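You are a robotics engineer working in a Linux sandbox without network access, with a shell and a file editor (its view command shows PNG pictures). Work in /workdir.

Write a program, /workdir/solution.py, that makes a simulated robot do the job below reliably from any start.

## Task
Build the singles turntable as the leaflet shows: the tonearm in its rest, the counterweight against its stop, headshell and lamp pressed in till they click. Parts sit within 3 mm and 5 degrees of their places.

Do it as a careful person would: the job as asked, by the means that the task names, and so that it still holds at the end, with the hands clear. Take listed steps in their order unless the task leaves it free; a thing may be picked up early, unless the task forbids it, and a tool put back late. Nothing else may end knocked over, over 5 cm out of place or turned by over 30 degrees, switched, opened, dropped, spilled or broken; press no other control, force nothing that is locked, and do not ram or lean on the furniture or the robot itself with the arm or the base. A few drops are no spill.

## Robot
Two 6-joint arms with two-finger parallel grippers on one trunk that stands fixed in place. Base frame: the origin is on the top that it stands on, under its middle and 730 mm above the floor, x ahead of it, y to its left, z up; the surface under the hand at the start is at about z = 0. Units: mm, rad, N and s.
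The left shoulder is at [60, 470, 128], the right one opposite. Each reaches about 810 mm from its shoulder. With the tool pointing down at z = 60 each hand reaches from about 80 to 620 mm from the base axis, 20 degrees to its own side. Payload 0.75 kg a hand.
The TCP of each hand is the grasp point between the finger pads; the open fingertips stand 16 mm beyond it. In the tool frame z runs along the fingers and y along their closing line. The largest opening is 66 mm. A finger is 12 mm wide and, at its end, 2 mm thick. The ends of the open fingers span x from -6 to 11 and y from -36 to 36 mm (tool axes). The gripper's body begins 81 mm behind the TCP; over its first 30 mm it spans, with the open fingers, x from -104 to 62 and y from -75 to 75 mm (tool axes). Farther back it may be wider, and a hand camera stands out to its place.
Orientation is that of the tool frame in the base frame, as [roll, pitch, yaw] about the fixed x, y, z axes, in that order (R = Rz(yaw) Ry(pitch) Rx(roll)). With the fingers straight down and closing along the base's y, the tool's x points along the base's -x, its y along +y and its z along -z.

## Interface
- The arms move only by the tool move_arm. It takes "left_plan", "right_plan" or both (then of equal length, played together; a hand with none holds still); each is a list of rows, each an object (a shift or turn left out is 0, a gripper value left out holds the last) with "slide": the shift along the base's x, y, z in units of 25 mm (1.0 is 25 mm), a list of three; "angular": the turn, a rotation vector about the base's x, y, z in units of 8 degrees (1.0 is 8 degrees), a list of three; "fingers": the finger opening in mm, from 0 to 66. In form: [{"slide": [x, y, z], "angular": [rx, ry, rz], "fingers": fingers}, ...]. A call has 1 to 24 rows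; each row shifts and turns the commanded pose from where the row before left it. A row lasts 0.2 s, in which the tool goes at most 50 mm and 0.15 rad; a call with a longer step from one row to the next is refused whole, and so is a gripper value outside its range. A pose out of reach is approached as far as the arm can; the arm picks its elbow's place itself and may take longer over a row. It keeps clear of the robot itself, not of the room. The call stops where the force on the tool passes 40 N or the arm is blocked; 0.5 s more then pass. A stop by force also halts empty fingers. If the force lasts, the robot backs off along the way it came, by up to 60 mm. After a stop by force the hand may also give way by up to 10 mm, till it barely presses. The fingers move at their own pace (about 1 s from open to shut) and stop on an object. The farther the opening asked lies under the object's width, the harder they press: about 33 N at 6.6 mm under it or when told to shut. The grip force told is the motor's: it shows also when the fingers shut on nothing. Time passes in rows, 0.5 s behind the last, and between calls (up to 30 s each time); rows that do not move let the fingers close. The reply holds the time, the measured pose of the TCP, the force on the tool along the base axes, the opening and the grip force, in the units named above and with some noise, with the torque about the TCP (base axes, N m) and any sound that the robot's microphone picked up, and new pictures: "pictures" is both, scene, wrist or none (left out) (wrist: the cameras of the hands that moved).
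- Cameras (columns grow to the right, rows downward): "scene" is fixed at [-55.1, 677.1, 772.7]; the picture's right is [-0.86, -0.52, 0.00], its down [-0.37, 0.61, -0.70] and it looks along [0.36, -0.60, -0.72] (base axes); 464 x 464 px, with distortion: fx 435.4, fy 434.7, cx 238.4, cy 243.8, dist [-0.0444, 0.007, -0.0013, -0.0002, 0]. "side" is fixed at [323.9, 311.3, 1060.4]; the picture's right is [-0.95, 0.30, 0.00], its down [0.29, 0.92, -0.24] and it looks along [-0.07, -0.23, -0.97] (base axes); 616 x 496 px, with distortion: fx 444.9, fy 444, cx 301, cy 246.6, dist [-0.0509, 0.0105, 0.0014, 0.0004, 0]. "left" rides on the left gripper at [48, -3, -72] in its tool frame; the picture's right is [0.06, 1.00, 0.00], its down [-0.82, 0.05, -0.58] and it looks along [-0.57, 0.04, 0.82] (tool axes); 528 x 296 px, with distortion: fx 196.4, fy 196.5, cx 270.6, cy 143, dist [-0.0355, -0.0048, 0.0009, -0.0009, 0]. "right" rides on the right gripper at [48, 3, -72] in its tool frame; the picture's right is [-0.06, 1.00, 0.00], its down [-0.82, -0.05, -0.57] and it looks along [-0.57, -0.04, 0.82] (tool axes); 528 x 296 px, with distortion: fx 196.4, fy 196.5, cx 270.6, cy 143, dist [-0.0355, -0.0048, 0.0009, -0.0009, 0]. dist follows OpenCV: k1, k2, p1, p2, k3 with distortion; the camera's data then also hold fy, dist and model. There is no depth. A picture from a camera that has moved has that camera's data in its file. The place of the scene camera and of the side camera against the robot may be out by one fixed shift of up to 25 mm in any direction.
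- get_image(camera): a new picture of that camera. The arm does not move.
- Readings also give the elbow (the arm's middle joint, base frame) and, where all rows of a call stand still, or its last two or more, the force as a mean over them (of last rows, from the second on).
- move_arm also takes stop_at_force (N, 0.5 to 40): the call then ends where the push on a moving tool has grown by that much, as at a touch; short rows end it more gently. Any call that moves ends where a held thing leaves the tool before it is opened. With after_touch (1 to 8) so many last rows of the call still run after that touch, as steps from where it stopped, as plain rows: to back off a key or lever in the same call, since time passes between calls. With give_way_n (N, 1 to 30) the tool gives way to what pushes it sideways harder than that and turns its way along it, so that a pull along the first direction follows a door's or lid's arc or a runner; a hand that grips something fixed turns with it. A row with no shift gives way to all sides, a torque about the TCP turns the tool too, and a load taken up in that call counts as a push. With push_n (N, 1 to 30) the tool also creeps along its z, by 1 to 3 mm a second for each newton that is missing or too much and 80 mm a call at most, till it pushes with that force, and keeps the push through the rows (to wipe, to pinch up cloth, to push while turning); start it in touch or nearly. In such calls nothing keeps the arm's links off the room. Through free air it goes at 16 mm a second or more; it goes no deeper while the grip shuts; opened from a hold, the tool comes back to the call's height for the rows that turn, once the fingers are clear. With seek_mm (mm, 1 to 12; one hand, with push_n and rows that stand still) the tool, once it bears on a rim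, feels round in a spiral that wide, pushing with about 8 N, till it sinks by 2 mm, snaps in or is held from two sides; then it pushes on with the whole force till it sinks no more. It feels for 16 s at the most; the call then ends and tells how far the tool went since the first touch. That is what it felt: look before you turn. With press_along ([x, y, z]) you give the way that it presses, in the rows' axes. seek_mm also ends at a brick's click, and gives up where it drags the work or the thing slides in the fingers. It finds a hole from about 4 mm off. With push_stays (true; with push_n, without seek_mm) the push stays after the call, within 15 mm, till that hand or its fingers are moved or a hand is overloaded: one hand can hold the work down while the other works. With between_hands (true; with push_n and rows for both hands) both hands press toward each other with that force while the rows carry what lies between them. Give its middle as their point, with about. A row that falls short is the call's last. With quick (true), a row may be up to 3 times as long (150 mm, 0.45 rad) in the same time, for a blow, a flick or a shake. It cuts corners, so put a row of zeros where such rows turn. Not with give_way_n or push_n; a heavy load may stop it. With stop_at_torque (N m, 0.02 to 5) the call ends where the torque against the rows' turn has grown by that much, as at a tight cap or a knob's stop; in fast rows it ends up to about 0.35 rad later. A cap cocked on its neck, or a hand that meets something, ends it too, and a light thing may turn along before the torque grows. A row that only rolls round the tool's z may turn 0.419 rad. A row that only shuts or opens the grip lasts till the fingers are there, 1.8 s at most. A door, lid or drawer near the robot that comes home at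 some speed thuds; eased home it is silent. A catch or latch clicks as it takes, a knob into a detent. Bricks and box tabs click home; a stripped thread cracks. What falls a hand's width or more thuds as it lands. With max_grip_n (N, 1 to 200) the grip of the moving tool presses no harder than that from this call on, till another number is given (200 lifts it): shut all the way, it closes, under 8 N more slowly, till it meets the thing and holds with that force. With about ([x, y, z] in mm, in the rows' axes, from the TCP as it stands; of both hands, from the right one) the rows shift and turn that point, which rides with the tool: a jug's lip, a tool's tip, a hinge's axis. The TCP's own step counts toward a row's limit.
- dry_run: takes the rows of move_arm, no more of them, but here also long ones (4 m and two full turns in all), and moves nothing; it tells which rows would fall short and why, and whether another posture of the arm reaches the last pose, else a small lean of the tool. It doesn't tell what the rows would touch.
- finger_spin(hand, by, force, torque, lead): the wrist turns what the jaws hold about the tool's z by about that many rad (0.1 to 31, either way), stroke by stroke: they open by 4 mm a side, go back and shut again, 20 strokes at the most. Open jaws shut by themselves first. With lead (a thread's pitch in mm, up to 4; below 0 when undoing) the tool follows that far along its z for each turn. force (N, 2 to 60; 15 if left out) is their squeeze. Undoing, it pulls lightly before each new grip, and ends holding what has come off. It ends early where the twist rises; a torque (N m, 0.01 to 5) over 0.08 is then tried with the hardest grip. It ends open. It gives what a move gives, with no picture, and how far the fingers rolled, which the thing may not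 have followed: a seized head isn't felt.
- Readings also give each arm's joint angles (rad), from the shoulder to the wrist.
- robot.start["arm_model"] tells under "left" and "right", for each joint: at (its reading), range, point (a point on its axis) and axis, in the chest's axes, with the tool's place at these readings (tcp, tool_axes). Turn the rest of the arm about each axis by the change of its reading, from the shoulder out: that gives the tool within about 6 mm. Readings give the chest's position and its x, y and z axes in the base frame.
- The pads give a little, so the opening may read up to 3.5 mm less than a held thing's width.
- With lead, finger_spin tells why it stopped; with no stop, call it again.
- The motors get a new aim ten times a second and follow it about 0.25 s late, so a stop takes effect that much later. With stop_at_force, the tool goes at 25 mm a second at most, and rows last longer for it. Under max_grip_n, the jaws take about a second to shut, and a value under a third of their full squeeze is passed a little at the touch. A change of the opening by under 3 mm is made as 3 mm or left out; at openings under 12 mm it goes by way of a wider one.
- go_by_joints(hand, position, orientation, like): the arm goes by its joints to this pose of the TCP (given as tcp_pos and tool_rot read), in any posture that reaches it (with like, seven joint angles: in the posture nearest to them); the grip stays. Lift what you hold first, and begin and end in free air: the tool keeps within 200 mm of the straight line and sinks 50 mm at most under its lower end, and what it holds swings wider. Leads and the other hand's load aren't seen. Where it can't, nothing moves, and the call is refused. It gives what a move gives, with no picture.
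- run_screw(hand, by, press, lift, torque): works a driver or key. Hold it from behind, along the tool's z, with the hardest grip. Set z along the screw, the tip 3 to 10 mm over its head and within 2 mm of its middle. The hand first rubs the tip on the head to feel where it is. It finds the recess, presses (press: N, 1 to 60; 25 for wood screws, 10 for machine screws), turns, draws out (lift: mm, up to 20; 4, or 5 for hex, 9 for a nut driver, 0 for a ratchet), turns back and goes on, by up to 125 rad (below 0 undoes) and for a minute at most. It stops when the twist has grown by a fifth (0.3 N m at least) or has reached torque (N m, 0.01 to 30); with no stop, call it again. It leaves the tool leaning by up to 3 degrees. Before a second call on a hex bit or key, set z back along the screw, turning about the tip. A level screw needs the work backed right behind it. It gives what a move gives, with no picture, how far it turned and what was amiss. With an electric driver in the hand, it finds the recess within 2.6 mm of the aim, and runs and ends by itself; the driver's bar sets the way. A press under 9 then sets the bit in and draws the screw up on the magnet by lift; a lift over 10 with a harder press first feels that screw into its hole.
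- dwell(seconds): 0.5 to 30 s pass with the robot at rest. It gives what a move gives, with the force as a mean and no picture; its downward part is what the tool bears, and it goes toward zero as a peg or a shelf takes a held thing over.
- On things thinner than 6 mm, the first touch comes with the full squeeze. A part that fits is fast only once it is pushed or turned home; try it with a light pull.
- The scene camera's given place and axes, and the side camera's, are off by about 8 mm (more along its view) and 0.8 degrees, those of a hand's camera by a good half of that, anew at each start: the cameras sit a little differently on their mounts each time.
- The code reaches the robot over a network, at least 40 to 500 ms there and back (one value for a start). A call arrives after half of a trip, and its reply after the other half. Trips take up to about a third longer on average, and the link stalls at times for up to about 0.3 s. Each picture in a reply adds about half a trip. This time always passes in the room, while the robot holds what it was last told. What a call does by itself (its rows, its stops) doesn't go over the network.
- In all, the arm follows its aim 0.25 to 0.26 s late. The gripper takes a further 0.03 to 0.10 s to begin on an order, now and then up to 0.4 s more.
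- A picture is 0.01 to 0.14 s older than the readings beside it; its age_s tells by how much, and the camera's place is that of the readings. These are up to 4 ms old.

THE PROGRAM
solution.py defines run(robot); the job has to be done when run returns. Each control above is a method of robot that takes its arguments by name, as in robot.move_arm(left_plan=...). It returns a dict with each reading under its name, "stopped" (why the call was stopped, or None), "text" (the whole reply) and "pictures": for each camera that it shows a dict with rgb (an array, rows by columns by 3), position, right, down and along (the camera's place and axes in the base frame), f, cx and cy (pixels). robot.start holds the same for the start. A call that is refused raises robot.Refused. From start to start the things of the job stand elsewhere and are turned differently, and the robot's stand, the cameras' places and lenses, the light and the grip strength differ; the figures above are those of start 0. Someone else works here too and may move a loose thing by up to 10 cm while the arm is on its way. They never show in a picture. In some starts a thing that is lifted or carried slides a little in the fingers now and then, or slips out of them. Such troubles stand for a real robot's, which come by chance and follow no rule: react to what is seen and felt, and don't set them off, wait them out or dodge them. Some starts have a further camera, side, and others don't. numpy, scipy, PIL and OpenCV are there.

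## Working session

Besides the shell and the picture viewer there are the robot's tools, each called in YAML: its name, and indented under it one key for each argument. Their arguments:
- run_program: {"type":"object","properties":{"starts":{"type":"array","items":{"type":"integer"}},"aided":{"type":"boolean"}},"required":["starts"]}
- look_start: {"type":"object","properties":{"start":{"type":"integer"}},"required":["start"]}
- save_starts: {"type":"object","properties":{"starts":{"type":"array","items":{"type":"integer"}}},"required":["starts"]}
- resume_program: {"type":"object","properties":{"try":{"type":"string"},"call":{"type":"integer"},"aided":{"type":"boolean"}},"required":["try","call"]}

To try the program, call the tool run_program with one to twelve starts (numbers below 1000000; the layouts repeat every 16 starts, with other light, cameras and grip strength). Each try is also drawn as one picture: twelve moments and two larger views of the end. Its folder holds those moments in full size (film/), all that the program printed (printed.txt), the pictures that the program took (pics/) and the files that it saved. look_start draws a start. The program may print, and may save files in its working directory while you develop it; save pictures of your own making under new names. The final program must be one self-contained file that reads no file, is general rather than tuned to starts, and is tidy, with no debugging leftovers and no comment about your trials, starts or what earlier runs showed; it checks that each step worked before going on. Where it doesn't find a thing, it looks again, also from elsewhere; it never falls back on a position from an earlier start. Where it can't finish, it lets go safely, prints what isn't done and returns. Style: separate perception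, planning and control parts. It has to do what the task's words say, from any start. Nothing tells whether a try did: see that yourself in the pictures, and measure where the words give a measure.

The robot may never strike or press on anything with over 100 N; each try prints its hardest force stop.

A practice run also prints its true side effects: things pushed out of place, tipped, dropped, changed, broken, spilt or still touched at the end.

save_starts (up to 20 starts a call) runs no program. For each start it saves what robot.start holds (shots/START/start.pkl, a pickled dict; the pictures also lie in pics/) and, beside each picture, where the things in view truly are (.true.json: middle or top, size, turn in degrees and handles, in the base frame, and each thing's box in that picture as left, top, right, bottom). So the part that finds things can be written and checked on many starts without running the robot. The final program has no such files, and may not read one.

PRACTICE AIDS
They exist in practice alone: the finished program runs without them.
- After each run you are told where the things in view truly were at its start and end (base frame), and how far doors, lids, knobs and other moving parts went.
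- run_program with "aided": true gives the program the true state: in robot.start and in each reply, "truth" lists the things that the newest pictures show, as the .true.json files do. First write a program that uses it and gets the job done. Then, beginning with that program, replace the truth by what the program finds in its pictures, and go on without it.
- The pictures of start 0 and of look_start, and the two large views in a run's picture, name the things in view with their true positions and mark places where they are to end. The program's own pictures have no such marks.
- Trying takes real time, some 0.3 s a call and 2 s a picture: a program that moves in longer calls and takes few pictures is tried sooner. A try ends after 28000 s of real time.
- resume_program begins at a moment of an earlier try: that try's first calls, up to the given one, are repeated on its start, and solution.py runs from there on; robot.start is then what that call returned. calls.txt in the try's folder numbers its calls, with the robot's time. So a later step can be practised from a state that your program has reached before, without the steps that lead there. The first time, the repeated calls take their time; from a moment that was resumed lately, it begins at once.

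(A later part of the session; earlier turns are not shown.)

```bash
cd /workdir; sed -n 790,1200p solution.py
```

```text
HANDS = ("left", "right")
OTHER = {"left": "right", "right": "left"}
FINGER_NAMES = {hand: [f"{hand} finger {index}" for index in (0, 1)] for hand in HANDS}

# Rounds of a fit: each is a search width and the falling tolerances with which edges are matched, in pixels.
NEAR = ((9, (4, 2.5, 1.8)), (5, (1.8, 1.3)), (4, (1, 0.8, 0.8)))
FAR = ((36, (20, 14, 10)), (20, (9, 6, 4))) + NEAR


def spread(shift, angle):
    """The independent ways in which a pose may be off, one a column, from their sizes in mm and degrees."""
    return np.diag(np.r_[np.broadcast_to(shift, 3), np.radians(np.broadcast_to(angle, 3))])


# How a thing may shift unseen: one that lies anyhow, and one that can only slide on the table.
TUMBLING = spread(4, 12)
SLIDING = spread((6, 6, 0.02), (0.01, 0.01, 3))


def slipping(held):
    """How a thing may shift in the fingers: it slides along the pads and turns about them."""
    lever = np.eye(6)
    lever[:3, 3:] = skew(PAD - held.t)
    return lever @ spread((4, 0.4, 4), (2.5, 10, 2.5))


@dataclass
class Posture:
    """What an arm's motors read."""
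    angles: np.ndarray
    gap: float


@dataclass(eq=False)
class View:
    """A hand camera's picture with the postures that both arms had."""
    hand: str
    picture: Picture
    postures: dict


class World:
    """A joint estimate of where the things are and of how the arms and their cameras differ from the readings.

    Each entry of mean is a Pose or a vector and has its rows in one covariance. A thing's pose is kept in the
    frame of its parent: the base (None), a hand or the thing that it sits on. Each view has an entry for the error
    of its own. A thing's slack is the spread of a shift that it may undergo unseen.
    """

    WANDER = spread(0.9, 0.25)

    def __init__(self, linkages, mounts):
        self.linkages = linkages
        self.mean, self.sizes, self.parent, self.slack, self.views = {}, {}, {}, {}, []
        self.covariance = np.zeros((0, 0))
        self.shunned = {hand: [] for hand in HANDS}     # the poses at which each hand has run into trouble
        for hand in HANDS:
            offsets, sags = np.radians([1.2, 1.2, 1.5, 3, 2, 2]), np.full(6, 0.008)
            self._add((hand, "joints"), np.zeros(12), np.diag(np.r_[offsets, sags]))
            self._add((hand, "tool"), Pose(), spread(2.0, 0.4))
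            self._add((hand, "mount"), mounts[hand], spread(4.0, 0.4))

    # ---- bookkeeping

    def copy(self):
        other = copy.copy(self)
        for name in ("mean", "sizes", "parent", "slack", "views", "covariance"):
            setattr(other, name, getattr(self, name).copy())
        return other

    def adopt(self, other):
        vars(self).update(vars(other.copy()))

    def _rows(self, key):
        start = sum(itertools.islice(self.sizes.values(), list(self.sizes).index(key)))
        return slice(start, start + self.sizes[key])

    def _add(self, key, value, doubts):
        self.mean[key], self.sizes[key] = value, len(doubts)
        self.covariance = block_diag(self.covariance, doubts @ doubts.T)

    def _drop(self, key):
        rows = self._rows(key)
        self.covariance = np.delete(np.delete(self.covariance, rows, 0), rows, 1)
        del self.mean[key], self.sizes[key]

    def doubt(self, key, doubts):
        self.covariance[self._rows(key), self._rows(key)] += doubts @ doubts.T

    def loosen(self, name, share=1.0):
        self.doubt(name, share * self.slack[name])

    def put(self, name, pose, slack, parent=None, share=1.0):
        """Set a thing anew, doubted by a share of its slack."""
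        self.forget(name)
        self._add(name, pose, share * slack)
        self.parent[name], self.slack[name] = parent, slack

    def hold(self, name, hand, held):
        self.put(name, held, slipping(held), hand, 0.4)

    def forget(self, name):
        if name in self.parent:
            self._drop(name)
            del self.parent[name], self.slack[name]

    def add_view(self, view):
        """Take in a view; its error is the more like that of the hand's last view the nearer the two are."""
        last, share = self._last_view(view.hand, view.postures[view.hand].angles)
        self._add(view, np.zeros(6), np.sqrt(1 - share ** 2) * self.WANDER)
        if last:
            old, new = self._rows(last), self._rows(view)
            self.mean[view] = share * self.mean[last]
            self.covariance[new] += share * self.covariance[old]
            self.covariance[:, new] += share * self.covariance[:, old]
        self.views.append(view)
        for name in self.parent:
            self.doubt(name, spread(0.04, 0.01))

    def drop_views(self):
        """Let go of all views but each hand's last."""
        last = {view.hand: view for view in self.views}.values()
        for view in self.views:
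            if view not in last:
                self._drop(view)
        self.views = list(last)

    # ---- the arms

    def _last_view(self, hand, angles):
        for view in reversed(self.views):
            if view.hand == hand:
                then, now = map(self.linkages[hand].pose, (view.postures[hand].angles, angles))
                return view, 0.97 * np.exp(-now.apart(then, 250) / 200)
        return None, 0.0

    def _joint_errors(self, hand, angles):
        """How the offsets and the sags of the joints enter their true angles."""
        return np.hstack([np.eye(6), np.diag(self.linkages[hand].jacobian(angles)[2] / 300)])

    def tool(self, hand, angles, view=None):
        """The tool's true pose at these readings."""
        last, share = (view, 1.0) if view else self._last_view(hand, angles)
        true = angles + self._joint_errors(hand, angles) @ self.mean[hand, "joints"]
        pose = self.linkages[hand].pose(true) @ self.mean[hand, "tool"]
        return pose.nudged(share * self.mean[last]) if last else pose

    def angles_for(self, hand, pose, like=None):
        """The readings at which the tool truly has this pose, or None out of reach."""
        linkage = self.linkages[hand]
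        true = linkage.solve(pose @ self.mean[hand, "tool"].inv, like)
        if true is None:
            return None
        angles = true - self._joint_errors(hand, true) @ self.mean[hand, "joints"]
        for _ in range(2):
            slopes = linkage.jacobian(true) / [[200], [200], [200], [1], [1], [1]]
            miss = self.tool(hand, angles).step_to(pose) / [200, 200, 200, 1, 1, 1]
            angles = angles + np.linalg.solve(slopes.T @ slopes + 1e-4 * np.eye(6), slopes.T @ miss)
        return angles

    def view_tool(self, view, hand=None):
        hand = hand or view.hand
        return self.tool(hand, view.postures[hand].angles, view if hand == view.hand else None)

    def camera(self, view):
        return self.view_tool(view) @ self.mean[view.hand, "mount"]

    # ---- the things

    def _parent_pose(self, name, view):
        parent = self.parent[name]
        return Pose() if parent is None else self.view_tool(view, parent) if parent in HANDS else self.pose(parent)

    def pose(self, name, view=None):
        """A thing's pose in the base frame; a held thing needs the view that tells its hand's posture."""
        return self._parent_pose(name, view) @ self.mean[name]

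    def centre(self, name):
        return self.pose(name)(SHAPES[name].centre)

    def children(self, parent):
        return [name for name in self.parent if self.parent[name] == parent]

    def family(self, name):
        """A thing and all that rides on it."""
        return [name] + [rider for child in self.children(name) for rider in self.family(child)]

    def standing(self, without=()):
        """The things that no hand holds, by name, as (shape, pose)."""
        return {name: (SHAPES[name], self.pose(name)) for name, parent in self.parent.items()
                if parent not in HANDS and name not in without}

    def scene(self, view, without=()):
        """All that a view may show, by name, as (solids, pose)."""
        things = {name: (SHAPES[name].solids, self.pose(name, view)) for name in self.parent if name not in without}
        things["mast"] = MAST.solids, Pose()
        for hand, posture in view.postures.items():
            tool = self.view_tool(view, hand)
            for index, (shape, pose) in enumerate(arm_parts(self.linkages[hand], posture.angles)):
                things[f"{hand} arm {index}"] = shape.solids, pose
            if hand != view.hand:
                things["other hand"] = GRIPPER.solids + ([] if self.children(hand) else SPAN.solids), tool
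            if hand == view.hand or self.children(hand):
                for name, (shape, pose) in zip(FINGER_NAMES[hand], finger_parts(tool, posture.gap)):
                    things[name] = shape.solids, pose
        return things

    # ---- fitting to pictures

    def _linearise(self, view, names, search):
        """The edges of the named things in a view, and how they move in it with each entry of the estimate."""
        scene, camera = self.scene(view), self.camera(view)
        order, things = list(scene), list(scene.values())
        measure_cast(view.picture, things, camera)
        edges = Edges(view.picture, things, camera, [order.index(name) for name in names if name in scene], search)
        if not len(edges.owner):
            return None
        slopes = edges.slopes(camera)

        def effect(origin, axes=np.eye(3)):
            return np.c_[slopes @ axes, np.cross(edges.world - origin, slopes) @ axes]

        jacobian = np.zeros((len(slopes), len(self.covariance)))
        jacobian[:, self._rows((view.hand, "mount"))] = -effect(camera.t, self.view_tool(view).R)
        edges.names = np.array(order, object)[edges.owner]
        for name in set(edges.names) & set(self.parent):
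            own, link = edges.names == name, name
            while link in self.parent:
                jacobian[own, self._rows(link)] = effect(scene[link][1].t, self._parent_pose(link, view).R)[own]
                link = self.parent[link]
        for hand, posture in view.postures.items():
            carried = np.isin(edges.names, FINGER_NAMES[hand] + self.children(hand))[:, None] - 1.0 * (hand == view.hand)
            tool = self.view_tool(view, hand)
            last, share = (view, 1.0) if hand == view.hand else self._last_view(hand, posture.angles)
            by_joints = self.linkages[hand].jacobian(posture.angles) @ self._joint_errors(hand, posture.angles)
            jacobian[:, self._rows((hand, "tool"))] = carried * effect(tool.t, tool.R)
            jacobian[:, self._rows((hand, "joints"))] = carried * effect(tool.t) @ by_joints
            if last:
                jacobian[:, self._rows(last)] = carried * effect(tool.t) * share
        _, solid, count = np.unique(edges.owner * 100 + edges.solid, return_inverse=True, return_counts=True)
        edges.weight = edges.trust / (1 + count[solid] / 40)
        return edges, jacobian

    def fit(self, views, names, rounds=NEAR):
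        """Bring the estimate into line with the edges of the named things in the views, and tell each one's support."""
        prior = np.linalg.inv(self.covariance)
        total = np.zeros(len(prior))
        for search, blurs in rounds:
            seen = [pair for pair in (self._linearise(view, names, search) for view in views) if pair]
            step = np.zeros(len(prior))
            for blur in blurs:
                information, pull = prior.copy(), -prior @ total
                for edges, jacobian in seen:
                    offset, sure = edges.assign(jacobian @ step, blur)
                    weighted = jacobian * (0.6 * sure * edges.weight / blur ** 2)[:, None]
                    information += weighted.T @ jacobian
                    pull += weighted.T @ offset
                step = np.linalg.solve(information, pull)
            total += step
            for key, value in self.mean.items():
                change = step[self._rows(key)]
                self.mean[key] = value.nudged(change) if isinstance(value, Pose) else value + change
        self.covariance = np.linalg.inv(information)
        self.covariance = (self.covariance + self.covariance.T) / 2
        found, count = dict.fromkeys(names, 0.0), dict.fromkeys(names, 0.0)
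        for edges, jacobian in seen:
            sure = edges.assign(jacobian @ step, 0.9)[1]
            for name in names:
                own = edges.names == name
                found[name] += edges.trust[own] @ sure[own]
                count[name] += edges.trust[own].sum()
        return {name: Support(found[name] / max(count[name], 1e-6), count[name]) for name in names}


@dataclass
class Support:
    """The share of a thing's edges that the pictures bear out, and how many were in view."""
    share: float
    count: float

    @property
    def matched(self):
        return self.share * self.count

    @property
    def weak(self):
        return self.count > 15 and self.share < 0.6

    @property
    def denies(self):
        return self.count > 15 and self.share < 0.3


RANDOM = np.random.default_rng(1)
LEAST_TABLE = np.array([[-55, -525], [680, 550]])
WORK_AREA = np.array([[-160, -680], [760, 680]])
SEARCH_SPOTS = [np.array([x, y, 10]) for x in (-50, 70, 200, 330, 460) for y in range(-585, 586, 130)]
SIGHT = 420
UPRIGHT = ("plinth", "board", "leaflet")


def in_work_area(points):
    return np.all((points[..., :2] > WORK_AREA[0]) & (points[..., :2] < WORK_AREA[1]), -1)


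def off_the_table(points, tones):
    """Which of some points in the table's plane lie past its edges, judged strip by strip from their tones."""
    grey, off = likeness(tones, TABLE) > -7, np.zeros(len(points), bool)
    for along, (low, high) in zip(points.T, LEAST_TABLE.T):
        _, strips, sizes = np.unique(along // 12, return_inverse=True, return_counts=True)
        off |= ((along < low) | (along > high)) & (np.bincount(strips, grey) < 0.5 * sizes)[strips]
    return off


class Evidence:
    """What a view shows beyond the things that are known: the log odds of each of a shape's materials at each pixel."""

    def __init__(self, world, view, shape, without=(), in_mid_air=False):
        self.shape, self.picture, self.camera = shape, view.picture, world.camera(view)
        things = list(world.scene(view, without).values())
        measure_cast(self.picture, things, self.camera)
        self.rays = np.zeros(self.picture.smooth.shape, np.float32)
        self.distance, material = self.rays[..., 0].copy(), np.zeros(self.rays.shape[:2], np.uint8)
        for rows in np.array_split(np.arange(len(material)), 6):
            rays = self.picture.rays(np.dstack(np.meshgrid(np.arange(material.shape[1]), rows))) @ self.camera.R.T
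            hits = cast(things, self.camera.t, rays.reshape(-1, 3))
            self.rays[rows], self.distance[rows] = rays, hits.distance.reshape(len(rows), -1)
            material[rows] = hits.material.reshape(len(rows), -1)
        self.depth = cv2.erode(self.distance, np.ones((3, 3)))
        tones, near = self.picture.tones(self.picture.smooth), np.ones((5, 5), np.uint8)
        points = self.camera.t + self.rays * self.distance[..., None]
        material[~in_work_area(points)] = UNKNOWN
        bare = material == TABLE
        material[bare] = np.where(off_the_table(points[bare], tones[bare]), UNKNOWN, TABLE)
        murky = (cv2.dilate(material, near) != cv2.erode(material, near)) | (material >= PAPER)

        def chance(kind):
            return np.exp(likeness(tones, kind) + TONE_PEAK[kind])

        otherwise = np.exp(self._expected(tones, material)) + 0.04 * sum(map(chance, range(UNKNOWN + 1)))
        most = np.where(murky & (not in_mid_air), 0, np.inf)
        self.odds = {kind: np.minimum(np.log(chance(kind) / otherwise + 0.1), most).astype(np.float32)
                     for kind in {solid.material for solid in shape.solids} - set(NONDESCRIPT)}

    @staticmethod
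    def _expected(tones, material):
        """The log likelihood of each pixel if it shows what is known; large surfaces are held to their own shade."""
        broad = np.vstack([likeness(*rows) for rows in zip(np.array_split(tones, 6), np.array_split(material, 6))])
        expected = broad + TONE_PEAK[material]
        for surface in (TABLE, WOOD, TEAL, MAT):
            own = material == surface
            weights = own * np.exp(broad / 3)
            for _ in range(2):
                sums = cv2.boxFilter(np.dstack([tones * weights[..., None], weights]), -1, (31, 31))
                shade = (sums[..., :3] + 0.02 * TONE_MEAN[surface]) / (sums[..., 3:] + 0.02)
                miss = (tones - shade) @ TONE_WHITENING[surface].T
                miss[..., 0] *= np.where(miss[..., 0] < 0, 0.7, 2.0)
                local = -4 * np.log1p((miss ** 2).sum(-1) / 5)
                weights = own * np.exp((broad + local) / 3)
            expected[own] = local[own] + TONE_PEAK[surface]
        return expected

    def rate(self, Rs, ts, blur):
        """About the summed log odds of the pixels that the shape would cover, for many poses at once."""
        shape, score = self.shape, np.zeros(len(ts))
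        centres = self.camera.inv(ts + Rs @ shape.centre)
        margin = -shape.reach * self.picture.focal[0] / np.maximum(centres[:, 2:], 30)
        shown = np.flatnonzero((centres[:, 2] > 30) & (np.linalg.norm(centres, axis=1) < SIGHT + shape.reach)
                               & self.picture.holds(self.picture.project(centres), margin))
        odds = {kind: cv2.GaussianBlur(cv2.dilate(each, np.ones((3, 3))) if blur > 1.2 else each, (0, 0), blur)
                for kind, each in self.odds.items() if len(shown)}
        for first in range(0, len(shown), 400):
            some = shown[first:first + 400]
            score[some] = self._cover(odds, self.camera.R.T @ Rs[some], self.camera.inv(ts[some]))
        return score

    def _cover(self, odds, Rs, ts):
        """The odds summed over the spots that face the camera, for poses in its frame."""
        spots, seen = self.shape.spots
        points = spots[:, :3].astype(np.float32) @ Rs.astype(np.float32).transpose(0, 2, 1) + ts.astype(np.float32)[:, None]
        eyes = -np.einsum("nij,ni->nj", Rs, ts)
        facing = (eyes @ spots[:, 3:6].T - (spots[:, :3] * spots[:, 3:6]).sum(1)).clip(0)
        area = spots[0, 7] * facing * self.picture.focal[0] ** 2 / np.maximum(points[..., 2], 30) ** 3
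        area *= seen[((eyes - self.shape.centre) @ Shape.SIDES.T).argmax(1)] & (points[..., 2] > 30)
        pixels = self.picture.project(points).astype(np.float32)
        area *= cv2.remap(self.depth, pixels, None, cv2.INTER_NEAREST) > np.linalg.norm(points, axis=-1) - 8
        score = 0
        for kind in np.unique(spots[:, 6]).astype(int):
            own = spots[:, 6] == kind
            score += (cv2.remap(odds[kind], np.ascontiguousarray(pixels[:, own]), None, cv2.INTER_LINEAR) * area[:, own]).sum(1)
        return score

    def judge(self, pose, camera):
        """The summed log odds of the pixels that the shape covers, seen from camera, and how many they are."""
        pose = self.camera @ camera.inv @ pose
        offset = pose(self.shape.centre) - self.camera.t
        near = self.rays @ offset > np.sqrt(max(offset @ offset - self.shape.reach ** 2, 0))
        hits = cast([(self.shape.solids, pose)], self.camera.t, self.rays[near].astype(float))
        shown = (hits.owner == 0) & (hits.distance < self.depth[near] + 4)
        odds = np.hstack([each[near][shown & (hits.material == kind)] for kind, each in self.odds.items()])
        return np.array([odds.sum(), len(odds)], float)

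    def propose(self, Rs):
        """For each rotation a place that lays a spot of the shape on a likely pixel, about as if it rested there."""
        spots = self.shape.spots[0]
        picked = spots[RANDOM.integers(len(spots), size=len(Rs))]
        ts = np.full((len(Rs), 3), np.nan)
        lowest = (Rs[:, 2].astype(np.float32) @ spots[:, :3].T.astype(np.float32)).min(1)
        for kind in np.unique(picked[:, 6]).astype(int):
            own = np.flatnonzero(picked[:, 6] == kind)
            chance = cv2.GaussianBlur(self.odds[kind], (0, 0), 1.2).clip(0).ravel().astype(float) ** 2
```

```bash
cd /workdir; sed -n 1200,1640p solution.py
```

```text
            chance = cv2.GaussianBlur(self.odds[kind], (0, 0), 1.2).clip(0).ravel().astype(float) ** 2
            if chance.sum() > 1:
                pixels = RANDOM.choice(len(chance), len(own), p=chance / chance.sum())
                rays = self.rays.reshape(-1, 3)[pixels]
                behind = self.camera.t[2] + rays[:, 2] * self.distance.ravel()[pixels]
                offsets = np.einsum("nij,nj->ni", Rs[own], picked[own, :3])
                floor = np.where(RANDOM.random(len(own)) < 0.6, behind, RANDOM.choice([0, 16, DECK], len(own)))
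                way = (floor + offsets[:, 2] - lowest[own] - self.camera.t[2]) / np.minimum(rays[:, 2], -0.1)
                ts[own] = self.camera.t + rays * way[:, None] - offsets
        return ts


def random_rotations(count, upright):
    """Any heading; unless upright, half of them lie on one of the thing's six sides and half are anyhow."""
    yaws = Rotation.from_rotvec(RANDOM.uniform(0, 2 * np.pi, (count, 1)) * Z).as_matrix()
    if upright:
        return yaws
    sides = np.array([swing(side, Z) for side in (Z, Z, -Z, X, -X, Y, -Y)])
    anyhow = Rotation.from_quat(RANDOM.normal(size=(count, 4))).as_matrix()
    return np.where(RANDOM.random((count, 1, 1)) < 0.5, yaws @ sides[RANDOM.integers(7, size=count)], anyhow)


def distinct(shape, Rs, ts, scores, count, apart):
    """The indices of the best poses that differ from each other by so many mm at the thing's ends."""
    probes = shape.centre + shape.reach * (np.array([Z, -Z]) if shape.is_round else np.array([X, -X, Y]))
    marks = (probes @ Rs.transpose(0, 2, 1) + ts[:, None]).reshape(len(ts), -1) / np.sqrt(len(probes))
    left, chosen = np.argsort(-scores), []
    while len(left) and len(chosen) < count:
        chosen.append(left[0])
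        left = left[np.linalg.norm(marks[left] - marks[left[0]], axis=1) > apart]
    return np.array(chosen)


def climb(shape, evidence, Rs, ts, upright=False, count=4):
    """From many guesses, the few poses at which the shape explains the evidence best, the best first."""
    def rate(Rs, ts, blur):
        return sum(each.rate(Rs, ts, blur) for each in evidence)

    freedom = np.array([1, 1, 0, 0, 0, 1] if upright else [1] * 6)
    size = np.sqrt(shape.reach / 30)
    scores = rate(Rs, ts, 2.0)
    for keep, children, stride, blur in ((80, 16, 5, 2), (50, 24, 3.5, 1.5), (30, 30, 2.5, 1), (20, 40, 1.6, 1),
                                         (12, 50, 1.1, 0.7), (10, 50, 0.7, 0.7)):
        best = distinct(shape, Rs, ts, scores, keep, 6 * size)
        Rs, ts = np.repeat(Rs[best], children, 0), np.repeat(ts[best], children, 0)
        steps = RANDOM.normal(size=(len(ts), 6)) * freedom * stride * size * RANDOM.uniform(0.3, 1.2, (len(ts), 1))
        steps[::children] = 0
        centres = ts + Rs @ shape.centre + steps[:, :3]
        Rs = Rotation.from_rotvec(1.6 * steps[:, 3:] / shape.reach).as_matrix() @ Rs
        ts = centres - Rs @ shape.centre
        scores = rate(Rs, ts, blur)
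        best = np.arange(0, len(ts), children) + scores.reshape(-1, children).argmax(1)
        Rs, ts, scores = Rs[best], ts[best], scores[best]
    return [Pose(Rs[i], ts[i]) for i in distinct(shape, Rs, ts, scores, count, 10 * size)]


def guesses(shape, evidence, upright=False, near=None, within=np.inf, count=4, seats=()):
    """Likely poses of a thing that rests somewhere in view, or is swung round on one of some seats."""
    Rs = random_rotations(len(evidence) * (12000 // len(evidence)), upright)
    ts = np.vstack([each.propose(share) for each, share in zip(evidence, np.split(Rs, len(evidence)))])
    if upright:
        ts[:, 2] *= 0
    centres = (ts + Rs @ shape.centre)[:, :2]
    good = in_work_area(centres)
    if near is not None:
        good &= np.linalg.norm(centres - near[:2], axis=1) < within
    good = RANDOM.permutation(np.flatnonzero(good))[:4000]
    Rs, ts = Rs[good], ts[good]
    for seat in seats:
        Rs, ts = np.vstack([Rs, random_rotations(400, True) @ seat.R]), np.vstack([ts, np.tile(seat.t, (400, 1))])
    return climb(shape, evidence, Rs, ts, upright, count) if len(ts) else []


@dataclass
class Sighting:
    """A pose of a thing, with the estimate that holds it and how well the views bear it out."""
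    world: World
    support: Support
    odds: float
    pixels: float
    merit: float

    @property
    def promising(self):
        return self.sound or self.merit > 2 and self.odds > 0

    @property
    def sound(self):
        """Whether both the colours and the edges speak for it, or many of the edges do."""
        share, count = self.support.share, self.support.count
        return self.merit > 0 and (share > 0.4 and self.odds > 0.1 * self.pixels > 0 or share > 0.56 and count > 60)


def berths(world, name):
    """The poses that a part has on its mate and in its cradle, as far as those are known to stand."""
    places = [SEATS.get(name, (None, None)), ("board", CRADLES.get(name))]
    return [world.pose(base) @ pose for base, pose in places if pose and base in world.standing()]


def weigh(world, name, pose, views, evidence, rounds):
    """Try a pose of a thing that stands free: fit it to the views in a copy of the world, and rate the result."""
    world, shape = world.copy(), SHAPES[name]
    if name in UPRIGHT:
        world.put(name, pose, SLIDING, share=2.5)
    else:
        world.put(name, pose, TUMBLING)
    support = world.fit(views, [name], rounds)[name]
    pose = world.mean[name]
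    odds, pixels = sum(each.judge(pose, world.camera(view)) for each, view in zip(evidence, views))
    gap = min([height_over_table(shape, pose)]
              + [gap_between((shape, pose), other) for other in world.standing(world.family(name)).values()])
    if any(np.linalg.norm(seat.t - pose.t) < 25 for seat in berths(world, name)):
        gap = max(gap, 0)
    merit = max(odds, -0.2 * pixels) / 50 + support.count * (support.share - 0.4) - min(max(abs(gap) - 1, 0) ** 2, 40)
    return Sighting(world, support, odds, pixels, merit)


def flips(name, pose):
    """The pose of a part that is turned over, as a list; that is empty unless it then looks much the same."""
    middle = Pose(t=BULK.get(name, 0) * Z)
    return [pose @ middle @ Pose(turn(X, 180)) @ middle.inv] if name in BULK else []


def same_way_round(world, pose):
    """The weight's ends look alike: take it to point as it last did, or else about as it will on its seat."""
    wanted = world.pose("weight").R[:, 2] if "weight" in world.parent else world.pose("plinth").R @ (X + 0.3 * Z)
    return pose if pose.R[:, 2] @ wanted > 0 else pose @ Pose(turn(X, 180))


def sight(world, name, views, near=None, within=np.inf, rounds=NEAR, known=()):
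    """The likely poses of a thing that stands free somewhere in the views, the likeliest first."""
    shape = STOCKED_BOARD if name == "board" and name not in world.parent else SHAPES[name]
    evidence = [Evidence(world, view, shape, world.family(name)) for view in views]
    seats = [seat for seat in berths(world, name) if near is not None and np.linalg.norm(seat.t - near) < 100]
    poses = guesses(shape, evidence, name in UPRIGHT, near, within, seats=seats) + seats
    if name == "platter":
        poses += guesses(shape, evidence, True, near, within, count=2)
    elif name == "weight":
        poses = [same_way_round(world, pose) for pose in poses]
    poses += [*known, world.pose(name)] if name in world.parent else known
    found = [weigh(world, name, pose, views, evidence, rounds) for pose in poses]
    for _ in range(2 if found and name in BULK else 0):
        best = max(found, key=lambda each: each.merit).world.pose(name)
        middle = Pose(t=best(BULK[name] * Z))
        level = middle @ Pose(swing(best.R[:, 2], Z)) @ middle.inv @ best
        found += [weigh(world, name, pose, views, evidence, rounds)
                  for pose in (level, *flips(name, best), *flips(name, level))]
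    return sorted(found, key=lambda each: -each.merit)


def is_in_doubt(name, found):
    """Whether the likeliest sighting of a part has a close rival that lies the other way round."""
    axis = found[0].world.pose(name).R[:, 2]
    return name in BULK and any(each.merit > found[0].merit - 10 and each.world.pose(name).R[:, 2] @ axis < 0
                                for each in found)


def calibrate(world, hand, views):
    """Find where a hand's camera sits from the fingers in its views: the best of the fits from several first guesses."""
    def attempt(offset):
        trial = world.copy()
        trial.mean[hand, "mount"] = world.mean[hand, "mount"].moved(offset)
        return sum(each.matched for each in trial.fit(views, FINGER_NAMES[hand], FAR).values()), trial

    world.adopt(max(map(attempt, [ORIGIN, *itertools.product((-5, 5), repeat=3)]), key=lambda pair: pair[0])[1])


def match(world, view, names):
    """A copy of the world that is fitted to the named things and the fingers in a view, and each one's support."""
    def attempt(rounds):
        trial = world.copy()
        support = trial.fit([view], names + sum(FINGER_NAMES.values(), []), rounds)
        return sum(each.matched for each in support.values()), trial, support

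    best = attempt(NEAR)
    if best[0] < 0.6 * sum(each.count for each in best[2].values()):
        wide = attempt(FAR[1:])
        best = wide if wide[0] > 1.05 * best[0] else best
    return best[1:]


def shifts(world, view, name):
    """Poses in its parent's frame to which a thing may have shifted: near ones, then the likeliest in the fingers."""
    pose, shape, hand = world.mean[name], SHAPES[name], world.parent[name]
    yield pose
    for step in world.slack[name].T:
        if np.linalg.norm(step * np.repeat([1, shape.reach], 3)) > 3.5:
            yield from (pose.nudged(1.5 * sign * step) for sign in (-1, 1))
    if shape.is_round:
        yield from flips(name, pose)
    elif name == "tonearm":
        yield from (pose @ Pose(turn(Z, angle)) for angle in (8, -8, 16, -16, 26, -26))
    if hand in HANDS:
        turns = Rotation.from_rotvec(RANDOM.normal(0, 0.55, (6000, 1)) * Y).as_matrix()
        Rs, ts = turns @ pose.R, PAD + turns @ (pose.t - PAD) + RANDOM.normal(0, 10, (len(turns), 3)) * [1, 0, 1]
        tool = world.view_tool(view, hand)
        scores = Evidence(world, view, shape, [name], True).rate(tool.R @ Rs, tool(ts), 1.0)
        yield from (Pose(Rs[index], ts[index]) for index in distinct(shape, Rs, ts, scores, 8, 6))


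def track(world, view, name, support):
    """A pose near a thing's known one that the view bears out clearly better; or None."""
    best, least = None, max(support.share + 0.12, 0.5)
    for pose in shifts(world, view, name):
        trial = world.copy()
        trial.loosen(name)
        trial.mean[name] = pose
        found = trial.fit([view], world.family(name), FAR[1:])[name]
        if found.share > least and found.count > 0.5 * support.count and found.matched > 1.2 * support.matched:
            best, least = trial.mean[name], found.share
        if best and least > 0.68:
            break
    if not best and support.denies and world.parent[name] is None:
        found = sight(world, name, [view], world.centre(name), 140, FAR[1:])
        if found[0].sound and found[0].support.count > 30 and not found[0].support.weak:
            best = found[0].world.mean[name]
    return best


def observe(world, view, without=()):
    """Take in a view, follow things that have shifted, and tell each thing's support. A denied one stays as it was."""
    world.add_view(view)
    names = [name for name in world.parent if name not in without]
    fitted, support = match(world, view, names)
    for name in sorted(names, key=lambda name: -support[name].count):
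        pose = support[name].weak and track(fitted, view, name, support[name])
        if pose:
            world.mean[name] = pose
            if world.parent[name] in HANDS:
                world.slack[name] = slipping(pose)
            world.loosen(name)
            fitted, support = match(world, view, names)
    if any(support[name].denies for name in names):
        fitted = match(world, view, [name for name in names if not support[name].denies])[0]
    world.adopt(fitted)
    return support


# ======================================================================================
# Planning
# ======================================================================================

class Unable(Exception):
    """A step cannot be done as things stand."""


STANDOFF = 55
LEEWAY = 1.5        # by how much nearer than at first planned a hand may come to things, if need be
BOTH_WAYS = (0, 180)
MAKESHIFT = 8       # the cost of a grip in which a part cannot be seated


def spins(step):
    return [Pose(turn(Z, angle)) for angle in range(0, 360, step)]


def pointing(compass, tilt):
    """The tool's axes when it points down, leaning by tilt toward a compass direction that its camera faces."""
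    return turn(Z, compass) @ turn(Y, 180 - tilt)


def backed(tool, distance):
    return tool @ Pose(t=-distance * Z)


@dataclass(eq=False)
class Grip:
    """A way to hold a part: its pose in the tool's frame, the spot between the pads and its width there."""
    held: Pose
    spot: np.ndarray
    width: float
    cost: float = 0.0

    @property
    def least(self):
        """The least opening that the fingers can read while they hold the part."""
        return max(self.width - 6, 2)

    @property
    def pads(self):
        return self.spot + np.outer((-0.5, 0.5), self.width * Y)

    def holding(self, held):
        return Grip(held, self.spot, self.width, self.cost)


def grips(middle, across, width, cost=0.0, rolls=(0,), leans=range(0, 360, 10)):
    """The grips from all sides that close along a line through a part, from deep ones to those at the very tips."""
    found = []
    for lean, roll, depth in itertools.product(leans, rolls, (4, 8, 11, 13)):
        R, spot = swing(Y, across) @ turn(Y, lean) @ turn(Z, roll), np.r_[PAD[:2], depth]
        found.append(Grip(Pose(R, middle - R @ spot).inv, spot, width, cost + (depth - 4) ** 2 / 40))
    return found


def makeshifts(middle, across, width, leans=range(0, 360, 20), cost=0):
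    """Grips that serve only to get a part up from an awkward place."""
    return grips(middle, across, width, MAKESHIFT + cost, BOTH_WAYS, leans)


def in_view(options):
    """The grips of a slim part, dearer the more the hand's own camera would see it end on."""
    for grip in options:
        grip.cost += (max(40 - degrees_between(grip.held.inv(EYE), Z), 0) / 10) ** 2
    return options


@dataclass
class Misfit:
    """How a part lies against its seat: mm across the way that it goes on, mm short along it, and degrees of tilt."""
    aside: float
    short: float
    tilt: float

    @property
    def none(self):
        return self.aside < 2.8 and abs(self.short) < 3 and self.tilt < 4.8


@dataclass
class Part:
    """What the job needs to know of a part. Its seat, and the way that it goes on, are in its mate's frame."""
    grips: list
    alike: list         # the turns that leave it as it was
    mate: str
    seat: Pose
    way: np.ndarray
    depth: float        # how far before its seat it first meets its mate
    guides: tuple       # the points of it that have to be in line with its mate
    rests: tuple        # the directions in it that may point up when it lies ready to be taken and seated
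    forces: tuple = (7,)        # the pushes that the fingers give it in turn, once it has entered
    button: np.ndarray = None   # where shut fingertips can press it home
    play: tuple = (1, 1, 1)     # by how many degrees it may turn on its seat
    clicks: bool = False
    glides: bool = False        # whether it runs level along its mate up to a stop
    spins: bool = False

    def seats(self, mate):
        return [mate @ self.seat @ turn_ for turn_ in (spins(15) if self.spins else self.alike)]

    def nearest_seat(self, mate, pose):
        return min(self.seats(mate), key=lambda seat: np.linalg.norm(seat.R - pose.R))

    def misfit(self, mate, pose):
        seat, way = self.nearest_seat(mate, pose), mate.R @ self.way
        off = seat(self.guides) - pose(self.guides)
        return Misfit(np.linalg.norm(off - np.outer(off @ way, way), axis=1).max(), (off @ way).min(),
                      degrees_between(seat.R[:, 2], pose.R[:, 2]))

    def has_entered(self, misfit):
        return misfit.aside < 7 and misfit.short < self.depth - 4 and misfit.tilt < 12

    def slack(self, along):
        """How it may shift on its mate, if by so many mm along its way."""
        return spread(np.maximum(along * np.abs(self.way), 0.6), self.play)


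PARTS = {
    "hub": Part(grips(35.5 * Z, Y, 50) + grips(58 * Z, Y, 6.6, 7) + makeshifts(14 * Z, Y, 6.5)
                + makeshifts(35.5 * Z + 17 * Y, Z, 11.7, [0]), spins(15),
                *SEATS["hub"], -Z, 28, (ORIGIN, 30 * Z), (X + Z, Z - X, X, -X)),
    "platter": Part(grips(20 * Z, X + Y, 40.3) + makeshifts(15 * Z, X + Y, 40.3), spins(90),
                    *SEATS["platter"], -Z, 36, (10 * Z, 30 * Z), (Z,), play=(1, 1, 15), spins=True),
    "adapter": Part(grips(5.5 * Z, Y, 37) + grips(7.5 * Z, Y, 37, 1.5) + makeshifts(7 * Z + 11 * Y, Z, 14, [0]), spins(15),
                    *SEATS["adapter"], -Z, 20.8, (ORIGIN, 15 * Z), (Z,)),
    "tonearm": Part(grips(22 * Z, Y, 25.8, 0, BOTH_WAYS) + grips(11 * Z, X, 25.8, 3, BOTH_WAYS)
                    + grips(TUBE - 26 * X, Y, 8.4, 5, BOTH_WAYS) + makeshifts(TUBE - 26 * X, Z, 8.4)
                    + makeshifts(19 * Z + 4 * Y, Z, 37.7, [0]) + makeshifts(19 * Z - 4 * Y, Z, 37.7, [180]), [Pose()],
                    *SEATS["tonearm"], -Z, 20.9, (ORIGIN, TUBE + REST - PIVOT), (Z,), play=(1, 2.5, 1)),
    "weight": Part(grips(ORIGIN, Y, 31.5) + makeshifts(10 * Y, Z, 20.6, [0]), spins(15),
                   *SEATS["weight"], -X, 29.1, (-10 * Z, 10 * Z), (Z, -Z, X, -X), glides=True),
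    "headshell": Part(grips(np.array([-28, 0, 3]), Y, 18, 0, BOTH_WAYS) + makeshifts(np.array([-36, 0, -9]), Y, 16.3)
                      + makeshifts(np.array([-28, 0, -5]), Z, 18.9) + makeshifts(np.array([-21.3, 0, 1]), X, 54), [Pose()],
                      *SEATS["headshell"], X, 10, (5 * X, -15 * X), (Z,),
                      (8, 12, 15, 18, 21, 25, 30), clicks=True),
    "lamp": Part(in_view([grip for at in (17, 21, 26, 31, 37) for grip in grips(at * Z, Y, 14, abs(at - 26) / 10)])
                 + makeshifts(23.5 * Z, Z, 47, [0]) + makeshifts(3.5 * Z, Y, 4.6, cost=3), spins(15),
                 *SEATS["lamp"], -Z, 10.9, (ORIGIN, 20 * Z), (X, -X),
                 (6, 9, 12), button=47 * Z, clicks=True)}


def as_it_rests(name, pose):
    """A loose part's pose, trued up where it stands or lies about level; a round one gets a level y axis."""
    shape, axis = SHAPES[name], pose.R[:, 2]
    rests = [Z, -Z] + ([unit(axis * [1, 1, 0])] if shape.is_round and abs(axis[2]) < 0.5 else [])
    R = next((swing(axis, rest) for rest in rests if degrees_between(axis, rest) < 6), np.eye(3)) @ pose.R
    if shape.is_round:
        R = swing(Z, R[:, 2]) @ turn(Z, bearing(R[:, 2]) if abs(R[2, 2]) < 0.999 else 0)
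    return Pose(R, pose(shape.centre) - R @ shape.centre)


@dataclass
class Stance:
    """A hand at a part, to take it or to leave it."""
    hand: str
    grip: Grip
    tool: Pose
    opening: float
    cost: float


PARKING_SPOTS = sorted((np.array([x, y, 0]) for x in range(130, 480, 45) for y in range(-495, 496, 45)),
                       key=lambda spot: np.hypot(0.5 * (spot[0] - 250), spot[1]))


def home(world, hand):
    """The angles at which an arm waits, out of the other's way."""
    linkage = world.linkages[hand]
    return linkage.solve(Pose(pointing(0, 0), linkage.base.t + [230, 0, 110]))


class Planner:
    """Finds clear poses and ways for one hand among the things, with the other arm at home or as given."""

    def __init__(self, world, hand, other=None, leeway=0.0):
        self.world, self.hand, self.linkage, self.leeway = world, hand, world.linkages[hand], leeway
        other = other or Posture(home(world, OTHER[hand]), WIDEST)
        tool = world.tool(OTHER[hand], other.angles)
        self.things = world.standing()
        self.things.update({name: (SHAPES[name], tool @ world.mean[name]) for name in world.children(OTHER[hand])})
        self.load = [(SHAPES[name], world.mean[name]) for name in world.children(hand)]
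        self.robot = [(MAST, Pose()), (GRIPPER, tool), *finger_parts(tool, other.gap),
                      *arm_parts(world.linkages[OTHER[hand]], other.angles)]

    def clearance(self, angles, opening, load=(), without=(), enough=15.0):
        """How near the arm and its load, a list of (shape, pose in the tool), come to anything."""
        tool = self.world.tool(self.hand, angles)
        foot, upper, fore = arm_parts(self.linkage, angles)
        near = [thing for name, thing in self.things.items() if name not in without] + self.robot + [foot]
        moving = [(part, 0) for part in finger_parts(tool, opening)] + [((GRIPPER, tool), 5), (fore, 10)]
        moving += [((shape, tool @ held), 0) for shape, held in load]
        least = min([height_over_table(*part) - margin for part, margin in moving]
                    + [enough, gap_between((GRIPPER, tool), upper, enough)])
        for (part, margin), thing in itertools.product(moving, near):
            if least > -3:
                least = min(least, gap_between(part, thing, least + margin) - margin)
        return least

    def strikes(self, tool):
        """Whether the gripper's body would meet the table or a thing."""
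        body = GRIPPER, tool
```

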